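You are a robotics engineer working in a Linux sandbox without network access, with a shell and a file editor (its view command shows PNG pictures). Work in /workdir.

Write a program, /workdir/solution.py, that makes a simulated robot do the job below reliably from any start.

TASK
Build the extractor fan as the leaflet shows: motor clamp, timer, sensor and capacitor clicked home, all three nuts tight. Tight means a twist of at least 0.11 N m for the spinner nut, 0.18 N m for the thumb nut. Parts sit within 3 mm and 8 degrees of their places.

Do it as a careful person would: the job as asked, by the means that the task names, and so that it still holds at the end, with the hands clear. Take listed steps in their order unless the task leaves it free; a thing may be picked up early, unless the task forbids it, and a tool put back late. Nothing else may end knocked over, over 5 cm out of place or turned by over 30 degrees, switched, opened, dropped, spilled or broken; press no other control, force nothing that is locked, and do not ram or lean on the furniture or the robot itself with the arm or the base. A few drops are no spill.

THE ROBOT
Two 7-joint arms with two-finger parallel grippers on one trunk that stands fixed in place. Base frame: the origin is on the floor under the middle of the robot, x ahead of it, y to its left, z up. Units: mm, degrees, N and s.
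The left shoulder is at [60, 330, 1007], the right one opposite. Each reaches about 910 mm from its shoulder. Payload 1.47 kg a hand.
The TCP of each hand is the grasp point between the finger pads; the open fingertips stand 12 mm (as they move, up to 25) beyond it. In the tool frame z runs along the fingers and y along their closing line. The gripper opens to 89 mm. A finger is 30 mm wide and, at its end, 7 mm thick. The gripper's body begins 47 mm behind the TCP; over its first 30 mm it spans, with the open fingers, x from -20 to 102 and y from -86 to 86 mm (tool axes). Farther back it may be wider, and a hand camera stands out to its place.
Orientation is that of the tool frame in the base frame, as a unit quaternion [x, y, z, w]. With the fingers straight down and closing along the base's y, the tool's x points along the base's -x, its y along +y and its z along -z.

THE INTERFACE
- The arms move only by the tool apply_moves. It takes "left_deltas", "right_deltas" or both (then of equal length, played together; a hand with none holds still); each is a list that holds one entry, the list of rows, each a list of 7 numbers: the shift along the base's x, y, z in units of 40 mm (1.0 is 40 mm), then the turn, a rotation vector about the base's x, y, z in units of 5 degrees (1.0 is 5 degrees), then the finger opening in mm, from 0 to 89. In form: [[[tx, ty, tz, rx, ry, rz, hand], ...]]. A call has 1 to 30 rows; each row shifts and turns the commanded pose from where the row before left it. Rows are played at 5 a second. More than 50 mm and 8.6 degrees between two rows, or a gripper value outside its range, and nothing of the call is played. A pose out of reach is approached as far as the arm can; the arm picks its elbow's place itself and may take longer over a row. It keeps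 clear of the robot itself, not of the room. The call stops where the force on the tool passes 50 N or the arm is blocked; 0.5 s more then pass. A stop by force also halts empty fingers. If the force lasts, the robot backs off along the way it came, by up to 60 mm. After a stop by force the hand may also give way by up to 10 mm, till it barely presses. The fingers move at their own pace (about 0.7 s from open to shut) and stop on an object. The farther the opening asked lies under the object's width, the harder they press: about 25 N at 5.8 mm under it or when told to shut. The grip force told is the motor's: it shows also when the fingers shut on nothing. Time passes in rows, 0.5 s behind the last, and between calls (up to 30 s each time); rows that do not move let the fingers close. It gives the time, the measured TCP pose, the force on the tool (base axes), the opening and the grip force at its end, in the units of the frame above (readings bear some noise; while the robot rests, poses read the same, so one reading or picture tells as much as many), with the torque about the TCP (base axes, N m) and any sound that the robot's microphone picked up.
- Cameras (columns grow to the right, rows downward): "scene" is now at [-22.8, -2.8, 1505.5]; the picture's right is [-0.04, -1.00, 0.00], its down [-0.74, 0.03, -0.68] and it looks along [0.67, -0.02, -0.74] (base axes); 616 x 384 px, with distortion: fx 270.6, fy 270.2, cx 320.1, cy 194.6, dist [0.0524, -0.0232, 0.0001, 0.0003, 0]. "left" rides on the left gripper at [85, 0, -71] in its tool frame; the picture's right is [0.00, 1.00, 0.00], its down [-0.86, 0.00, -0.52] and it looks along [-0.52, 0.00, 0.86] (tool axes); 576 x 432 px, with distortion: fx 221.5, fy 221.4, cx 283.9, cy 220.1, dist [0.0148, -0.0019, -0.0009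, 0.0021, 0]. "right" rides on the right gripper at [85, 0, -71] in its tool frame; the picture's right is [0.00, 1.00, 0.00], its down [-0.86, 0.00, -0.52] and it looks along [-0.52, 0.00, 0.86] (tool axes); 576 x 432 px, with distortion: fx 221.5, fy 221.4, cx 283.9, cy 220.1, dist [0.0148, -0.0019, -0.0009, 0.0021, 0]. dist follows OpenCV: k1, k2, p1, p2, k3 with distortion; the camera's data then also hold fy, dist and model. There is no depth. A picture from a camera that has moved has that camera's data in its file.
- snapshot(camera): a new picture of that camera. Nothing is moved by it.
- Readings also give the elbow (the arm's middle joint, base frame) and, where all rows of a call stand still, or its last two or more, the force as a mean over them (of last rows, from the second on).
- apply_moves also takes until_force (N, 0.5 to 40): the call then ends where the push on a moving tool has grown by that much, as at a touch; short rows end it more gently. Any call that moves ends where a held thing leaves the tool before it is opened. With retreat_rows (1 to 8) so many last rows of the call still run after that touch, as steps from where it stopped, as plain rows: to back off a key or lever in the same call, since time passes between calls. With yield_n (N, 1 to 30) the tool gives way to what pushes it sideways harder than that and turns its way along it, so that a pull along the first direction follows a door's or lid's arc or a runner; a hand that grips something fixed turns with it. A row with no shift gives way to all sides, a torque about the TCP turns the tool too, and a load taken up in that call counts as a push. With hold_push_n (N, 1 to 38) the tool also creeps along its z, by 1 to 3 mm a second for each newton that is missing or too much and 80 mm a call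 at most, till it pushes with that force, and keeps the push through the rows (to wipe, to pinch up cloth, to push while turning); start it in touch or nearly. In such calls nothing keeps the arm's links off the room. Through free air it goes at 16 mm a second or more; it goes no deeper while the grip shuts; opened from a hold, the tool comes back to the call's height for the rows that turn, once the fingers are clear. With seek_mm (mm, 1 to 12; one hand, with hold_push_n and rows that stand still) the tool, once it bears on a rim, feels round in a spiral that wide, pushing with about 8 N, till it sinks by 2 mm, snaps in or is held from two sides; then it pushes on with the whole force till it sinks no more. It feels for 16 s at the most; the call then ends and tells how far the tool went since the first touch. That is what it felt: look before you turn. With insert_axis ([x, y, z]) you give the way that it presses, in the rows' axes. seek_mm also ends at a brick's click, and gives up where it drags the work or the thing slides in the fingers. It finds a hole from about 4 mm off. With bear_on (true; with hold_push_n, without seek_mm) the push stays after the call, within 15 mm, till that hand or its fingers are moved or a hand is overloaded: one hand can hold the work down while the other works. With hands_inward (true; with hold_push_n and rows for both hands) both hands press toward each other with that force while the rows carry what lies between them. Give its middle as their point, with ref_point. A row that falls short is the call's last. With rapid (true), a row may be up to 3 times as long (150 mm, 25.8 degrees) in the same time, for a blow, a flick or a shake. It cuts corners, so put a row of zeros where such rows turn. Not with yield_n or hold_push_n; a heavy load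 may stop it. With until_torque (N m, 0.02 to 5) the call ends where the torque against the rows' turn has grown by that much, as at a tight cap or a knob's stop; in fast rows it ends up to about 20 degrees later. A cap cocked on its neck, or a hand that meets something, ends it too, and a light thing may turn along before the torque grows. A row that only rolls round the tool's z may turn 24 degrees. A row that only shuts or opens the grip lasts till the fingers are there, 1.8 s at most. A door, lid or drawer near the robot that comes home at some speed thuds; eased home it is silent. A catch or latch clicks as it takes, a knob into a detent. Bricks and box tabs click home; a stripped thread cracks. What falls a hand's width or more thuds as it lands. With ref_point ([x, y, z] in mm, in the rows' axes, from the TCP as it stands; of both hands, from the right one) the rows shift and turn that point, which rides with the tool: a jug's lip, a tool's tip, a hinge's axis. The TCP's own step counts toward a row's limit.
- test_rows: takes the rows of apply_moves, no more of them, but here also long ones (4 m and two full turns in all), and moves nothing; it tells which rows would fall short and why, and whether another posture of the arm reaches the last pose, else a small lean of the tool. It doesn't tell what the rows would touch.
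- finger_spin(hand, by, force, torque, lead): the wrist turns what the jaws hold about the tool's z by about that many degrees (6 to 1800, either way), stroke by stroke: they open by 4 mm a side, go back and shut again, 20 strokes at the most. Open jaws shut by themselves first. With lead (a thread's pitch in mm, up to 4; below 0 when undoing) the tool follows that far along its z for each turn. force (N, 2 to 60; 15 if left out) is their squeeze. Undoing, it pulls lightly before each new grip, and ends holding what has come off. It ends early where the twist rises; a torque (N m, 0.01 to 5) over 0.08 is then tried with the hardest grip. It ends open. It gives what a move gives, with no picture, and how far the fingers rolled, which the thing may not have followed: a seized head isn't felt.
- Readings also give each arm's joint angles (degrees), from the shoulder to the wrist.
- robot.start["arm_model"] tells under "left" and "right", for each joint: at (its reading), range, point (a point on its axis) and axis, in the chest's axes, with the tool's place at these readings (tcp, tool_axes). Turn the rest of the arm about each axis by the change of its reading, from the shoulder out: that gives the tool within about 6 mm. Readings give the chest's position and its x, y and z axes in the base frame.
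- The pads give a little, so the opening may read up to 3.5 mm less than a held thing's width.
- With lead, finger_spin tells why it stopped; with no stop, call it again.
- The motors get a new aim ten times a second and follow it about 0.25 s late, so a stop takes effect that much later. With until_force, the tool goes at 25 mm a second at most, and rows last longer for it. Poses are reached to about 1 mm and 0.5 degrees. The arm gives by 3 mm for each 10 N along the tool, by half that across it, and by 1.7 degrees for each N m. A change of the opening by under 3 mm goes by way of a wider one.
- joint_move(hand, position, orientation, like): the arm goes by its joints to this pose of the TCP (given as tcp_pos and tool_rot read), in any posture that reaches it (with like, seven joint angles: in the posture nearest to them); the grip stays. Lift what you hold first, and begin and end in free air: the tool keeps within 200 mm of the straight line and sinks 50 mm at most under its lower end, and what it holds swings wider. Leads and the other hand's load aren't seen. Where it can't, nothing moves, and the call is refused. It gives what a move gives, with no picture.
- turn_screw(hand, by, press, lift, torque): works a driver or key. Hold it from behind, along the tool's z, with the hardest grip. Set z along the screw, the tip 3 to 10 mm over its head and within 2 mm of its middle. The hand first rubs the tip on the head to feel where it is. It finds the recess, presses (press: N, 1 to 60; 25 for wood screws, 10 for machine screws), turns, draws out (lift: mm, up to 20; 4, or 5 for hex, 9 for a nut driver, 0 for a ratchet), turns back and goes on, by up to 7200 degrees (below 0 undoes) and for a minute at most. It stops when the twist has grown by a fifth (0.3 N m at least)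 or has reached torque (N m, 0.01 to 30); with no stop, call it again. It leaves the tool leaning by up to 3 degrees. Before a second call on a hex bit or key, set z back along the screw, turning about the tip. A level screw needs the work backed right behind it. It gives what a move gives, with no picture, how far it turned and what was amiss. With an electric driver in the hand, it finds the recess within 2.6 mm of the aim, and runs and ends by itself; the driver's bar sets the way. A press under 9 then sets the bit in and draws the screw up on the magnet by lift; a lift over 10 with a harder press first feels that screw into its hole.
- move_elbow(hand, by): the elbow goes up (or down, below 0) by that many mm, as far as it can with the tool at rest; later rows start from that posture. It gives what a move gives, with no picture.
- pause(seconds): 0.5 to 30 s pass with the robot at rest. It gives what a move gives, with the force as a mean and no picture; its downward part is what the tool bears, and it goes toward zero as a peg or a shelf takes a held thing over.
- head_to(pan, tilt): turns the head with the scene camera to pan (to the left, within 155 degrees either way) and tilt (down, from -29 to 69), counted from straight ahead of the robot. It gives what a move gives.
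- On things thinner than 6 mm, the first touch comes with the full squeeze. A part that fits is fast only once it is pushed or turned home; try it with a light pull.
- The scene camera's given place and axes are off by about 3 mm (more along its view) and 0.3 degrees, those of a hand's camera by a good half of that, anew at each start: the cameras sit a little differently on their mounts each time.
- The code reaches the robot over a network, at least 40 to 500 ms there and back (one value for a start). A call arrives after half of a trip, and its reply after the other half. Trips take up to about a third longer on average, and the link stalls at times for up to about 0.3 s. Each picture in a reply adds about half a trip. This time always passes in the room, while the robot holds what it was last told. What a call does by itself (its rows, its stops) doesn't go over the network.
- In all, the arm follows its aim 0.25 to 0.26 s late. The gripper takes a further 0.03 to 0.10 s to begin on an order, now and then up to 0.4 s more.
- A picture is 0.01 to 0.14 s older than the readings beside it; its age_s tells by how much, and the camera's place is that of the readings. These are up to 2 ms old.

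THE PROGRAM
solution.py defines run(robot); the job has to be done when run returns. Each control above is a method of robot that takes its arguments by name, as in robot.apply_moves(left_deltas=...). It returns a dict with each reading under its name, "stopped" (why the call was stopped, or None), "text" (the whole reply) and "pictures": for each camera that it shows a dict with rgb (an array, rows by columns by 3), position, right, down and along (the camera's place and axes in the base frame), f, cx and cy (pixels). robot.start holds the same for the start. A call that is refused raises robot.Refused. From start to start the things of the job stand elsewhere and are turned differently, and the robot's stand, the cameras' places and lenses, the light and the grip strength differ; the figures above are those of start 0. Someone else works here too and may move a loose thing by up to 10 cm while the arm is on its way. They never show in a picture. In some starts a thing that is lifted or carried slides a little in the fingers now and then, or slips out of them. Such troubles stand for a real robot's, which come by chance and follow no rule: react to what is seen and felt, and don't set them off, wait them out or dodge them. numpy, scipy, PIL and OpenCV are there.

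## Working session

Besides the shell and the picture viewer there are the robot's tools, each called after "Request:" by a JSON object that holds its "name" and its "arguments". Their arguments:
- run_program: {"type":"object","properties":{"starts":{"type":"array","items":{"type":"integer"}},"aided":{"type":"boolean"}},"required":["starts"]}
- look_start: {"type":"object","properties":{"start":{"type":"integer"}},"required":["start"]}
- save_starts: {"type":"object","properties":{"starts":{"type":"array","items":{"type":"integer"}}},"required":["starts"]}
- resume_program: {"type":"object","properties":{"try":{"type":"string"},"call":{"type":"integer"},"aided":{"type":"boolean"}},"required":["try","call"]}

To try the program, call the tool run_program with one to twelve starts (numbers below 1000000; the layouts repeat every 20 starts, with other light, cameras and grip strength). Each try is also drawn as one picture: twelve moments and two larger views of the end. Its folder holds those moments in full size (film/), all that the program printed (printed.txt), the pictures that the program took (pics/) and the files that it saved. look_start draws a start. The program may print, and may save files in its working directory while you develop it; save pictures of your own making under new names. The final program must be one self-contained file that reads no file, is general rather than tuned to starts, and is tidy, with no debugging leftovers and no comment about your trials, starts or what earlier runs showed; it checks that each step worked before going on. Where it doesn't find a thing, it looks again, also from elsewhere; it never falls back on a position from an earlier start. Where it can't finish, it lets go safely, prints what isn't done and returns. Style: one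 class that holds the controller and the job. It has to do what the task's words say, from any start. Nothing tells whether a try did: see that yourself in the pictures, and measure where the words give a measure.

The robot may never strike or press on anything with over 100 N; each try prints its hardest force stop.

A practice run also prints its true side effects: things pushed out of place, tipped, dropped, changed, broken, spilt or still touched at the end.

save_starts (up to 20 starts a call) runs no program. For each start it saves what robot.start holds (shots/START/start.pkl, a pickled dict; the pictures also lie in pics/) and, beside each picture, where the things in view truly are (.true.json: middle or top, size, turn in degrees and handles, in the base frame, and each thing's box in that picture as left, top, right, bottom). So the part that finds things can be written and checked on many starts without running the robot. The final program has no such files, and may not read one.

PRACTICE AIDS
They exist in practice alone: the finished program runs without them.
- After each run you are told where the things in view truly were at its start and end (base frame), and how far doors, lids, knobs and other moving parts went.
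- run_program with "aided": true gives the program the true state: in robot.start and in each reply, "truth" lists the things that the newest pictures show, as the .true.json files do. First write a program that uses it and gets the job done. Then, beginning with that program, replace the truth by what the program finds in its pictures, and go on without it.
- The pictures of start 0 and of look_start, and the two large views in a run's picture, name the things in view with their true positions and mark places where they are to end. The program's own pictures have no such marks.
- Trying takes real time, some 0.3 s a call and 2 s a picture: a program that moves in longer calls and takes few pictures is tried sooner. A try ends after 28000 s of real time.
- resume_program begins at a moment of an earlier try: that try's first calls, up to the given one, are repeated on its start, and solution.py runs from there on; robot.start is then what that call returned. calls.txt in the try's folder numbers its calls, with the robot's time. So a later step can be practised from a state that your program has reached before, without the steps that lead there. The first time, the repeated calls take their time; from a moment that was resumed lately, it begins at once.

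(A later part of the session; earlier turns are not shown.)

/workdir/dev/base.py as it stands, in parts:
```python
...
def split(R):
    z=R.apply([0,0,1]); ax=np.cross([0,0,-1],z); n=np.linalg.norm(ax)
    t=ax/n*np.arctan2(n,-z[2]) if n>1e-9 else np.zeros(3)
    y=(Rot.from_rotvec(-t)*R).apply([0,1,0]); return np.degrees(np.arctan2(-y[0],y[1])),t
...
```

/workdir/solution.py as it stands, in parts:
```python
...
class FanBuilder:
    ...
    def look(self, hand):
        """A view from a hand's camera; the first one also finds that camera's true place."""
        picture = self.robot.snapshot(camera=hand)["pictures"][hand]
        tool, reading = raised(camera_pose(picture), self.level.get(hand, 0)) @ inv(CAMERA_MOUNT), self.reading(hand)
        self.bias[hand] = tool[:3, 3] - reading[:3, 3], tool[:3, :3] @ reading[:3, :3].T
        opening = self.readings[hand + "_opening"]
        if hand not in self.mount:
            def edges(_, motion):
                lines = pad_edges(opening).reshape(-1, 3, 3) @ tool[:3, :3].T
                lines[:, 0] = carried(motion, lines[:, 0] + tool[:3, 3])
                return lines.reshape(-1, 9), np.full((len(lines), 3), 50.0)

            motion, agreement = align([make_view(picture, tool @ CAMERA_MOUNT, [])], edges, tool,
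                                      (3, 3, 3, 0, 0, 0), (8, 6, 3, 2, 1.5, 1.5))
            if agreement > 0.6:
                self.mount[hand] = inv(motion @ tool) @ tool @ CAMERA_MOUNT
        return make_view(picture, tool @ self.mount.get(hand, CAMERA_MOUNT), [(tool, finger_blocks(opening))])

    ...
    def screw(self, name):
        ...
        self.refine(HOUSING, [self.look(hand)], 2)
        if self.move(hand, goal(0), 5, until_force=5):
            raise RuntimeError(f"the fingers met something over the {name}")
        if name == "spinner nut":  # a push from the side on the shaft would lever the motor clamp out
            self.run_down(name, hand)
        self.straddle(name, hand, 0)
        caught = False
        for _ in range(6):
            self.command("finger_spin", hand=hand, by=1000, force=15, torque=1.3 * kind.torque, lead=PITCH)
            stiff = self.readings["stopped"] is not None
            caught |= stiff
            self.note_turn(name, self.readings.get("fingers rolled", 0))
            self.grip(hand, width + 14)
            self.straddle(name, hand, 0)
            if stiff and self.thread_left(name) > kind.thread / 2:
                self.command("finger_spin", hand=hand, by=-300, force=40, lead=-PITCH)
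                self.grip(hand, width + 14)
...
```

Request:
{"name": "run_program", "arguments": {"starts": [200,201,202,203,204,205,206,207,208,209]}}

```text
start 200: the program ran to its end; ended at 1008 s after 420 calls; force stops 0; side effects: none; picture: runs/045_start200/film.png
truly, at the start (base frame, mm): fan housing middle [685.0, -146.0, 787.0], turned -92.0 degrees; fan motor middle [564.0, 22.0, 770.0], turned 174.0 degrees; impeller middle [749.0, 49.0, 751.0], turned 121.0 degrees; duct ring middle [731.0, 285.0, 775.0], turned -156.0 degrees; fan grille middle [811.0, -381.0, 751.0], turned 92.0 degrees; motor clamp middle [602.0, 184.0, 753.0], turned 175.0 degrees; timer module middle [644.0, -434.0, 758.0], turned 10.0 degrees; humidity sensor middle [539.0, -197.0, 758.0], turned 43.0 degrees; capacitor middle [779.0, -529.0, 760.0], turned 155.0 degrees; spinner nut middle [730.0, 139.0, 748.0], turned 78.0 degrees; thumb nut middle [594.0, -308.0, 748.0], turned -153.0 degrees; thumb nut middle [694.0, -335.0, 748.0], turned 65.0 degrees
truly, at the end (base frame, mm): fan housing middle [685.0, -146.0, 787.0], turned -92.0 degrees; impeller middle [686.0, -112.0, 785.0], turned 87.0 degrees; duct ring middle [685.0, -112.0, 781.0], turned -158.0 degrees; fan grille middle [686.0, -111.0, 827.0], turned 88.0 degrees; motor clamp middle [686.0, -112.0, 759.0], turned 88.0 degrees; timer module middle [729.0, -221.0, 764.0], turned -92.0 degrees; humidity sensor middle [637.0, -218.0, 764.0], turned 88.0 degrees; capacitor middle [683.0, -220.0, 766.0], turned -177.0 degrees; spinner nut middle [686.0, -112.0, 804.0], turned 49.0 degrees; thumb nut middle [637.0, -59.0, 829.0], turned -148.0 degrees; thumb nut middle [736.0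, -164.0, 829.0], turned 59.0 degrees
the fingers did not close on the motor
the motor is not where it was
The fan is built.

start 201: the program ran to its end; ended at 1064 s after 480 calls; force stops 0; side effects: none; picture: runs/045_start201/film.png
truly, at the start (base frame, mm): fan housing middle [652.0, -156.0, 787.0], turned -4.0 degrees; fan motor middle [486.0, -101.0, 770.0], turned -99.0 degrees; impeller middle [501.0, 12.0, 751.0], turned 79.0 degrees; duct ring middle [551.0, 192.0, 775.0], turned 145.0 degrees; fan grille middle [689.0, -429.0, 751.0], turned -37.0 degrees; motor clamp middle [631.0, 57.0, 753.0], turned 130.0 degrees; timer module middle [442.0, -488.0, 758.0], turned 95.0 degrees; humidity sensor middle [560.0, -639.0, 758.0], turned 61.0 degrees; capacitor middle [460.0, -356.0, 760.0], turned 175.0 degrees; spinner nut middle [442.0, 114.0, 748.0], turned 8.0 degrees; thumb nut middle [521.0, -344.0, 748.0], turned -130.0 degrees; thumb nut middle [496.0, -610.0, 748.0], turned -84.0 degrees
truly, at the end (base frame, mm): fan housing middle [645.0, -158.0, 787.0], turned -3.0 degrees; fan motor middle [611.0, -156.0, 776.0], turned -94.0 degrees; impeller middle [611.0, -156.0, 785.0], turned 57.0 degrees; duct ring middle [612.0, -156.0, 781.0], turned -175.0 degrees; fan grille middle [612.0, -156.0, 827.0], turned -3.0 degrees; motor clamp middle [611.0, -156.0, 759.0], turned 87.0 degrees; timer module middle [722.0, -116.0, 764.0], turned 177.0 degrees; humidity sensor middle [717.0, -208.0, 764.0], turned 177.0 degrees; capacitor middle [719.0, -162.0, 766.0], turned 66.0 degrees; spinner nut middle [611.0, -156.0, 804.0], turned -80.0 degrees; thumb nut middle [665.0, -108.0, 829.0], turned -123.0 degrees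; thumb nut middle [558.0, -205.0, 829.0], turned -24.0 degrees
the capacitor slipped out of the fingers
the capacitor slipped out of the fingers
the right arm was stopped: stopped in row 2 (right hand): the held thing left the tool; the commanded pose is now the measured one
The fan is built.

start 202: the program ran to its end; ended at 1091 s after 466 calls; force stops 0; side effects: none; picture: runs/045_start202/film.png
truly, at the start (base frame, mm): fan housing middle [597.0, -96.0, 787.0], turned -82.0 degrees; fan motor middle [466.0, 268.0, 770.0], turned 4.0 degrees; impeller middle [677.0, 109.0, 751.0], turned -101.0 degrees; duct ring middle [704.0, 316.0, 775.0], turned -166.0 degrees; fan grille middle [747.0, -359.0, 751.0], turned 88.0 degrees; motor clamp middle [509.0, 88.0, 753.0], turned -68.0 degrees; timer module middle [546.0, -345.0, 758.0], turned -72.0 degrees; humidity sensor middle [714.0, -583.0, 758.0], turned -154.0 degrees; capacitor middle [634.0, -500.0, 760.0], turned 55.0 degrees; spinner nut middle [564.0, 221.0, 748.0], turned -133.0 degrees; thumb nut middle [776.0, -155.0, 748.0], turned 93.0 degrees; thumb nut middle [516.0, -405.0, 748.0], turned -29.0 degrees
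truly, at the end (base frame, mm): fan housing middle [596.0, -96.0, 787.0], turned -82.0 degrees; impeller middle [591.0, -63.0, 785.0], turned -144.0 degrees; duct ring middle [592.0, -62.0, 781.0], turned 157.0 degrees; fan grille middle [592.0, -63.0, 827.0], turned 98.0 degrees; motor clamp middle [591.0, -63.0, 759.0], turned -81.0 degrees; timer module middle [652.0, -163.0, 764.0], turned -82.0 degrees; humidity sensor middle [561.0, -176.0, 764.0], turned -81.0 degrees; capacitor middle [607.0, -170.0, 766.0], turned 79.0 degrees; spinner nut middle [591.0, -63.0, 804.0], turned -167.0 degrees; thumb nut middle [533.0, -20.0, 829.0], turned 75.0 degrees; thumb nut middle [649.0, -106.0, 829.0], turned -12.0 degrees
the second thumb nut slipped out of the fingers
The fan is built.

start 203: the program ran to its end; ended at 1127 s after 457 calls; force stops 0; side effects: none; picture: runs/045_start203/film.png
truly, at the start (base frame, mm): fan housing middle [631.0, -143.0, 787.0], turned 85.0 degrees; fan motor middle [499.0, 25.0, 770.0], turned 20.0 degrees; impeller middle [741.0, 112.0, 751.0], turned 131.0 degrees; duct ring middle [696.0, 337.0, 775.0], turned -66.0 degrees; fan grille middle [607.0, -404.0, 751.0], turned 106.0 degrees; motor clamp middle [574.0, 346.0, 753.0], turned -100.0 degrees; timer module middle [846.0, -385.0, 758.0], turned 38.0 degrees; humidity sensor middle [522.0, -529.0, 758.0], turned -136.0 degrees; capacitor middle [814.0, -498.0, 760.0], turned -127.0 degrees; spinner nut middle [591.0, 19.0, 748.0], turned -107.0 degrees; thumb nut middle [516.0, -234.0, 748.0], turned 83.0 degrees; thumb nut middle [730.0, -310.0, 748.0], turned 12.0 degrees
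truly, at the end (base frame, mm): fan housing middle [630.0, -144.0, 787.0], turned 85.0 degrees; impeller middle [627.0, -178.0, 785.0], turned 84.0 degrees; duct ring middle [627.0, -178.0, 781.0], turned -82.0 degrees; fan grille middle [628.0, -178.0, 827.0], turned 85.0 degrees; motor clamp middle [627.0, -178.0, 759.0], turned -95.0 degrees; timer module middle [591.0, -67.0, 764.0], turned 85.0 degrees; humidity sensor middle [683.0, -75.0, 764.0], turned -95.0 degrees; capacitor middle [637.0, -71.0, 766.0], turned -102.0 degrees; spinner nut middle [627.0, -178.0, 804.0], turned -155.0 degrees; thumb nut middle [581.0, -123.0, 829.0], turned 42.0 degrees; thumb nut middle [673.0, -234.0, 829.0], turned 3.0 degrees
the duct ring slipped out of the fingers
The fan is built.

start 204: the program ran to its end; ended at 1236 s after 518 calls; force stops 0; side effects: none; picture: runs/045_start204/film.png
truly, at the start (base frame, mm): fan housing middle [657.0, -18.0, 787.0], turned 165.0 degrees; fan motor middle [584.0, 127.0, 770.0], turned -92.0 degrees; impeller middle [694.0, 194.0, 751.0], turned 64.0 degrees; duct ring middle [599.0, 420.0, 775.0], turned -173.0 degrees; fan grille middle [671.0, -247.0, 751.0], turned -67.0 degrees; motor clamp middle [533.0, 248.0, 753.0], turned -110.0 degrees; timer module middle [459.0, 43.0, 758.0], turned 56.0 degrees; humidity sensor middle [468.0, -73.0, 758.0], turned -133.0 degrees; capacitor middle [483.0, -182.0, 760.0], turned -166.0 degrees; spinner nut middle [849.0, 251.0, 748.0], turned 133.0 degrees; thumb nut middle [521.0, -319.0, 748.0], turned 109.0 degrees; thumb nut middle [521.0, -236.0, 748.0], turned 180.0 degrees
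truly, at the end (base frame, mm): fan housing middle [574.0, 0.0, 787.0], turned 152.0 degrees; impeller middle [605.0, -16.0, 785.0], turned 31.0 degrees; duct ring middle [605.0, -16.0, 781.0], turned 155.0 degrees; fan grille middle [604.0, -16.0, 827.0], turned -28.0 degrees; motor clamp middle [604.0, -16.0, 759.0], turned -118.0 degrees; timer module middle [487.0, -7.0, 764.0], turned 152.0 degrees; humidity sensor middle [530.0, 75.0, 764.0], turned -28.0 degrees; capacitor middle [509.0, 34.0, 766.0], turned -133.0 degrees; spinner nut middle [604.0, -16.0, 804.0], turned 93.0 degrees; thumb nut middle [535.0, -38.0, 829.0], turned 108.0 degrees; thumb nut middle [673.0, 5.0, 829.0], turned 163.0 degrees
the fingers did not close on the motor
the motor is not where it was
the duct ring slipped out of the fingers
the duct ring slipped out of the fingers
The fan is built.

start 205: the program ran to its end; ended at 1127 s after 414 calls; force stops 0; side effects: none; picture: runs/045_start205/film.png
truly, at the start (base frame, mm): fan housing middle [667.0, -162.0, 787.0], turned 1.0 degrees; fan motor middle [468.0, -35.0, 770.0], turned -2.0 degrees; impeller middle [698.0, 81.0, 751.0], turned -113.0 degrees; duct ring middle [700.0, 267.0, 775.0], turned -42.0 degrees; fan grille middle [492.0, -424.0, 751.0], turned 167.0 degrees; motor clamp middle [565.0, 172.0, 753.0], turned 154.0 degrees; timer module middle [854.0, -467.0, 758.0], turned 13.0 degrees; humidity sensor middle [653.0, -379.0, 758.0], turned 24.0 degrees; capacitor middle [475.0, -201.0, 760.0], turned -115.0 degrees; spinner nut middle [587.0, 284.0, 748.0], turned 121.0 degrees; thumb nut middle [663.0, -274.0, 748.0], turned 116.0 degrees; thumb nut middle [791.0, -317.0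, 748.0], turned 118.0 degrees
truly, at the end (base frame, mm): fan housing middle [651.0, -163.0, 787.0], turned 4.0 degrees; impeller middle [618.0, -166.0, 785.0], turned -117.0 degrees; duct ring middle [617.0, -165.0, 781.0], turned -9.0 degrees; fan grille middle [618.0, -166.0, 827.0], turned -176.0 degrees; motor clamp middle [617.0, -165.0, 759.0], turned 93.0 degrees; timer module middle [722.0, -112.0, 764.0], turned 4.0 degrees; humidity sensor middle [728.0, -204.0, 764.0], turned 4.0 degrees; capacitor middle [725.0, -158.0, 766.0], turned -67.0 degrees; spinner nut middle [618.0, -165.0, 804.0], turned 62.0 degrees; thumb nut middle [570.0, -220.0, 829.0], turned 176.0 degrees; thumb nut middle [665.0, -111.0, 829.0], turned 106.0 degrees
The fan is built.

start 206: the program ran to its end; ended at 1226 s after 496 calls; force stops 0; side effects: none; picture: runs/045_start206/film.png
truly, at the start (base frame, mm): fan housing middle [647.0, -129.0, 787.0], turned -2.0 degrees; fan motor middle [702.0, 250.0, 770.0], turned 32.0 degrees; impeller middle [694.0, 89.0, 751.0], turned 43.0 degrees; duct ring middle [524.0, 71.0, 775.0], turned 99.0 degrees; fan grille middle [693.0, -318.0, 751.0], turned -19.0 degrees; motor clamp middle [489.0, 202.0, 753.0], turned -124.0 degrees; timer module middle [518.0, -276.0, 758.0], turned -49.0 degrees; humidity sensor middle [444.0, -549.0, 758.0], turned -175.0 degrees; capacitor middle [518.0, -374.0, 760.0], turned 153.0 degrees; spinner nut middle [465.0, -172.0, 748.0], turned 113.0 degrees; thumb nut middle [515.0, -504.0, 748.0], turned 2.0 degrees; thumb nut middle [601.0, -464.0, 748.0], turned 87.0 degrees
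truly, at the end (base frame, mm): fan housing middle [636.0, -137.0, 787.0], turned -1.0 degrees; fan motor middle [602.0, -137.0, 776.0], turned -2.0 degrees; impeller middle [602.0, -137.0, 785.0], turned -2.0 degrees; duct ring middle [602.0, -137.0, 781.0], turned 81.0 degrees; fan grille middle [602.0, -136.0, 827.0], turned -1.0 degrees; motor clamp middle [602.0, -137.0, 759.0], turned 179.0 degrees; timer module middle [710.0, -92.0, 765.0], turned -1.0 degrees; humidity sensor middle [709.0, -184.0, 764.0], turned 179.0 degrees; capacitor middle [710.0, -138.0, 766.0], turned 168.0 degrees; spinner nut middle [602.0, -137.0, 804.0], turned 78.0 degrees; thumb nut middle [550.0, -187.0, 829.0], turned 39.0 degrees; thumb nut middle [653.0, -87.0, 829.0], turned 111.0 degrees
the capacitor slipped out of the fingers
the duct ring is not where it was
The fan is built.

start 207: the program ran to its end; ended at 1052 s after 446 calls; force stops 0; side effects: none; picture: runs/045_start207/film.png
truly, at the start (base frame, mm): fan housing middle [674.0, -198.0, 787.0], turned -176.0 degrees; fan motor middle [516.0, 168.0, 770.0], turned -56.0 degrees; impeller middle [533.0, -12.0, 751.0], turned -45.0 degrees; duct ring middle [693.0, 202.0, 775.0], turned -83.0 degrees; fan grille middle [701.0, -411.0, 751.0], turned -163.0 degrees; motor clamp middle [470.0, -198.0, 753.0], turned -130.0 degrees; timer module middle [452.0, -321.0, 758.0], turned 142.0 degrees; humidity sensor middle [455.0, -426.0, 758.0], turned 108.0 degrees; capacitor middle [553.0, -349.0, 760.0], turned -15.0 degrees; spinner nut middle [440.0, 70.0, 748.0], turned -90.0 degrees; thumb nut middle [516.0, -290.0, 748.0], turned 23.0 degrees; thumb nut middle [536.0,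 -477.0, 748.0], turned -108.0 degrees
truly, at the end (base frame, mm): fan housing middle [645.0, -208.0, 787.0], turned -179.0 degrees; impeller middle [679.0, -207.0, 785.0], turned -60.0 degrees; duct ring middle [678.0, -207.0, 781.0], turned -127.0 degrees; fan grille middle [679.0, -208.0, 827.0], turned -179.0 degrees; timer module middle [571.0, -255.0, 764.0], turned -179.0 degrees; humidity sensor middle [570.0, -163.0, 764.0], turned -179.0 degrees; capacitor middle [571.0, -209.0, 766.0], turned 62.0 degrees; thumb nut middle [729.0, -155.0, 829.0], turned 67.0 degrees; thumb nut middle [629.0, -259.0, 829.0], turned -111.0 degrees
the fingers did not close on the second thumb nut
the second thumb nut is not where it was
The fan is built.

start 208: the program ran to its end; ended at 989 s after 436 calls; force stops 0; side effects: none; picture: runs/045_start208/film.png
truly, at the start (base frame, mm): fan housing middle [603.0, 11.0, 787.0], turned 35.0 degrees; fan motor middle [575.0, 244.0, 770.0], turned 160.0 degrees; impeller middle [666.0, 222.0, 751.0], turned 2.0 degrees; duct ring middle [731.0, 407.0, 775.0], turned 2.0 degrees; fan grille middle [762.0, -257.0, 751.0], turned -21.0 degrees; motor clamp middle [542.0, 369.0, 753.0], turned 99.0 degrees; timer module middle [822.0, -80.0, 758.0], turned 132.0 degrees; humidity sensor middle [808.0, -393.0, 758.0], turned 38.0 degrees; capacitor middle [568.0, -228.0, 760.0], turned -69.0 degrees; spinner nut middle [501.0, 190.0, 748.0], turned -82.0 degrees; thumb nut middle [589.0, -433.0, 748.0], turned 170.0 degrees; thumb nut middle [507.0, -201.0, 748.0], turned 179.0 degrees
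truly, at the end (base frame, mm): fan housing middle [597.0, 9.0, 787.0], turned 35.0 degrees; impeller middle [569.0, -10.0, 785.0], turned -27.0 degrees; duct ring middle [569.0, -11.0, 781.0], turned -22.0 degrees; fan grille middle [570.0, -10.0, 827.0], turned 35.0 degrees; motor clamp middle [569.0, -10.0, 759.0], turned 35.0 degrees; timer module middle [632.0, 89.0, 764.0], turned -145.0 degrees; humidity sensor middle [684.0, 14.0, 764.0], turned 35.0 degrees; capacitor middle [658.0, 51.0, 766.0], turned -32.0 degrees; spinner nut middle [569.0, -10.0, 804.0], turned -117.0 degrees; thumb nut middle [556.0, -81.0, 829.0], turned -176.0 degrees; thumb nut middle [582.0, 61.0, 829.0], turned -178.0 degrees
the fingers did not close on the capacitor
the capacitor is not where it was
The fan is built.

start 209: the program ran to its end; ended at 1039 s after 432 calls; force stops 0; side effects: none; picture: runs/045_start209/film.png
truly, at the start (base frame, mm): fan housing middle [640.0, -187.0, 787.0], turned 9.0 degrees; fan motor middle [678.0, 61.0, 770.0], turned 167.0 degrees; impeller middle [524.0, 33.0, 751.0], turned -6.0 degrees; duct ring middle [683.0, 186.0, 775.0], turned 26.0 degrees; fan grille middle [744.0, -458.0, 751.0], turned 52.0 degrees; motor clamp middle [600.0, 339.0, 753.0], turned -139.0 degrees; timer module middle [679.0, -24.0, 758.0], turned -85.0 degrees; humidity sensor middle [611.0, -366.0, 758.0], turned -20.0 degrees; capacitor middle [551.0, -451.0, 760.0], turned -119.0 degrees; spinner nut middle [631.0, -58.0, 748.0], turned 56.0 degrees; thumb nut middle [553.0, -331.0, 748.0], turned -127.0 degrees; thumb nut middle [527.0, -389.0, 748.0], turned 163.0 degrees
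truly, at the end (base frame, mm): fan housing middle [641.0, -185.0, 787.0], turned 9.0 degrees; impeller middle [608.0, -190.0, 785.0], turned -53.0 degrees; duct ring middle [608.0, -190.0, 781.0], turned -25.0 degrees; fan grille middle [607.0, -191.0, 827.0], turned 8.0 degrees; motor clamp middle [607.0, -190.0, 759.0], turned 98.0 degrees; timer module middle [707.0, -129.0, 764.0], turned -171.0 degrees; humidity sensor middle [721.0, -220.0, 764.0], turned 8.0 degrees; capacitor middle [714.0, -174.0, 766.0], turned -20.0 degrees; spinner nut middle [607.0, -190.0, 804.0], turned -10.0 degrees; thumb nut middle [650.0, -132.0, 829.0], turned -78.0 degrees; thumb nut middle [564.0, -248.0, 829.0], turned 152.0 degrees
The fan is built.
```

```bash
cd /workdir/dev; ls ../runs/045_start200/film | tail -3; python3 - <<'E'
import glob,cv2,numpy as np
ends=[]
for s in range(200,210):
    im=cv2.imread(f'/workdir/runs/045_start{s}/film.png')[400:600,960:1280].copy(); cv2.putText(im,str(s),(270,16),0,.55,(0,255,255),2); ends.append(im)
top=np.vstack([np.hstack(ends[:5]),np.hstack(ends[5:])])
ims=[]
for s,ks in ((207,(0,1)),(206,(1,))):
    L=[l.split() for l in open(f'/workdir/runs/045_start{s}/calls.txt')]
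    first=min(int(l[0]) for l in L if l[-1]=='finger_spin'); snaps=[int(l[0]) for l in L if l[-1]=='snapshot']
    P=[p for p in sorted(glob.glob(f'/workdir/runs/045_start{s}/pics/*.png')) if '/000_' not in p]
    k=min(i for i,n in enumerate(snaps) if n>first)
    for d in ks:
        im=cv2.imread(P[k+d])[:400,22:555].copy(); cv2.putText(im,str(s),(4,16),0,.55,(0,255,255),2); ims.append(im)
bot=np.hstack(ims); bot=np.pad(bot,((0,0),(0,top.shape[1]-bot.shape[1]),(0,0)))
cv2.imwrite('t.png',np.vstack([top,bot]))
E
cmp ../solution.py ../runs/045_start209/solution.py && echo same; grep -c '^class ' ../solution.py; grep -n '^class \|print(' ../solution.py; awk 'length>120' ../solution.py | wc -l
```

```text
09_782s.png
10_889s.png
11_1008s.png
same
1
742:class FanBuilder:
1695:                print(mishap)
1707:        print("Not done: " + ", ".join(left) if left else "The fan is built.")
0
```

View /workdir/dev/t.png

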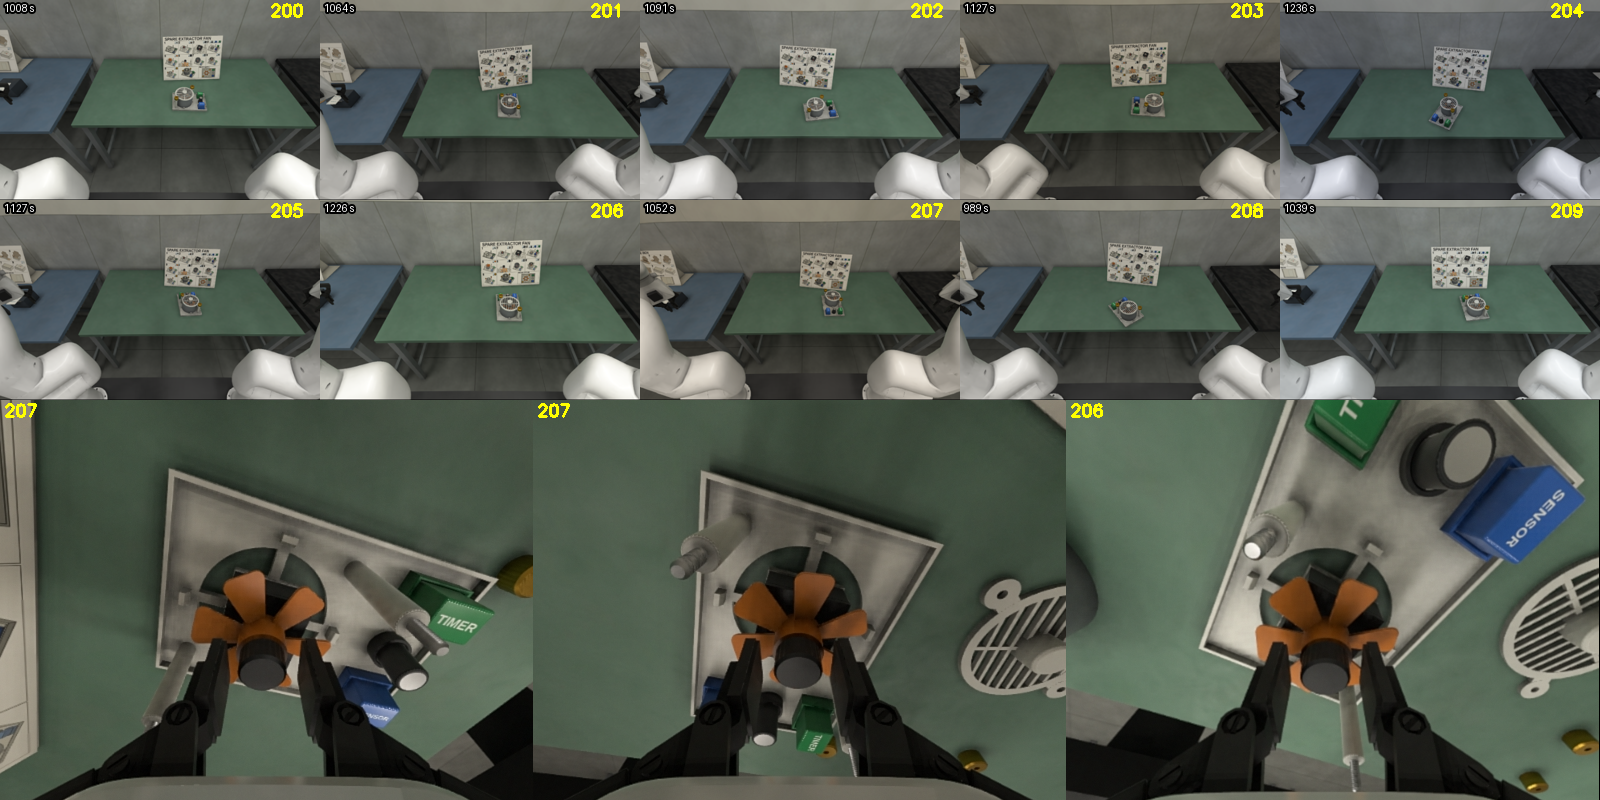

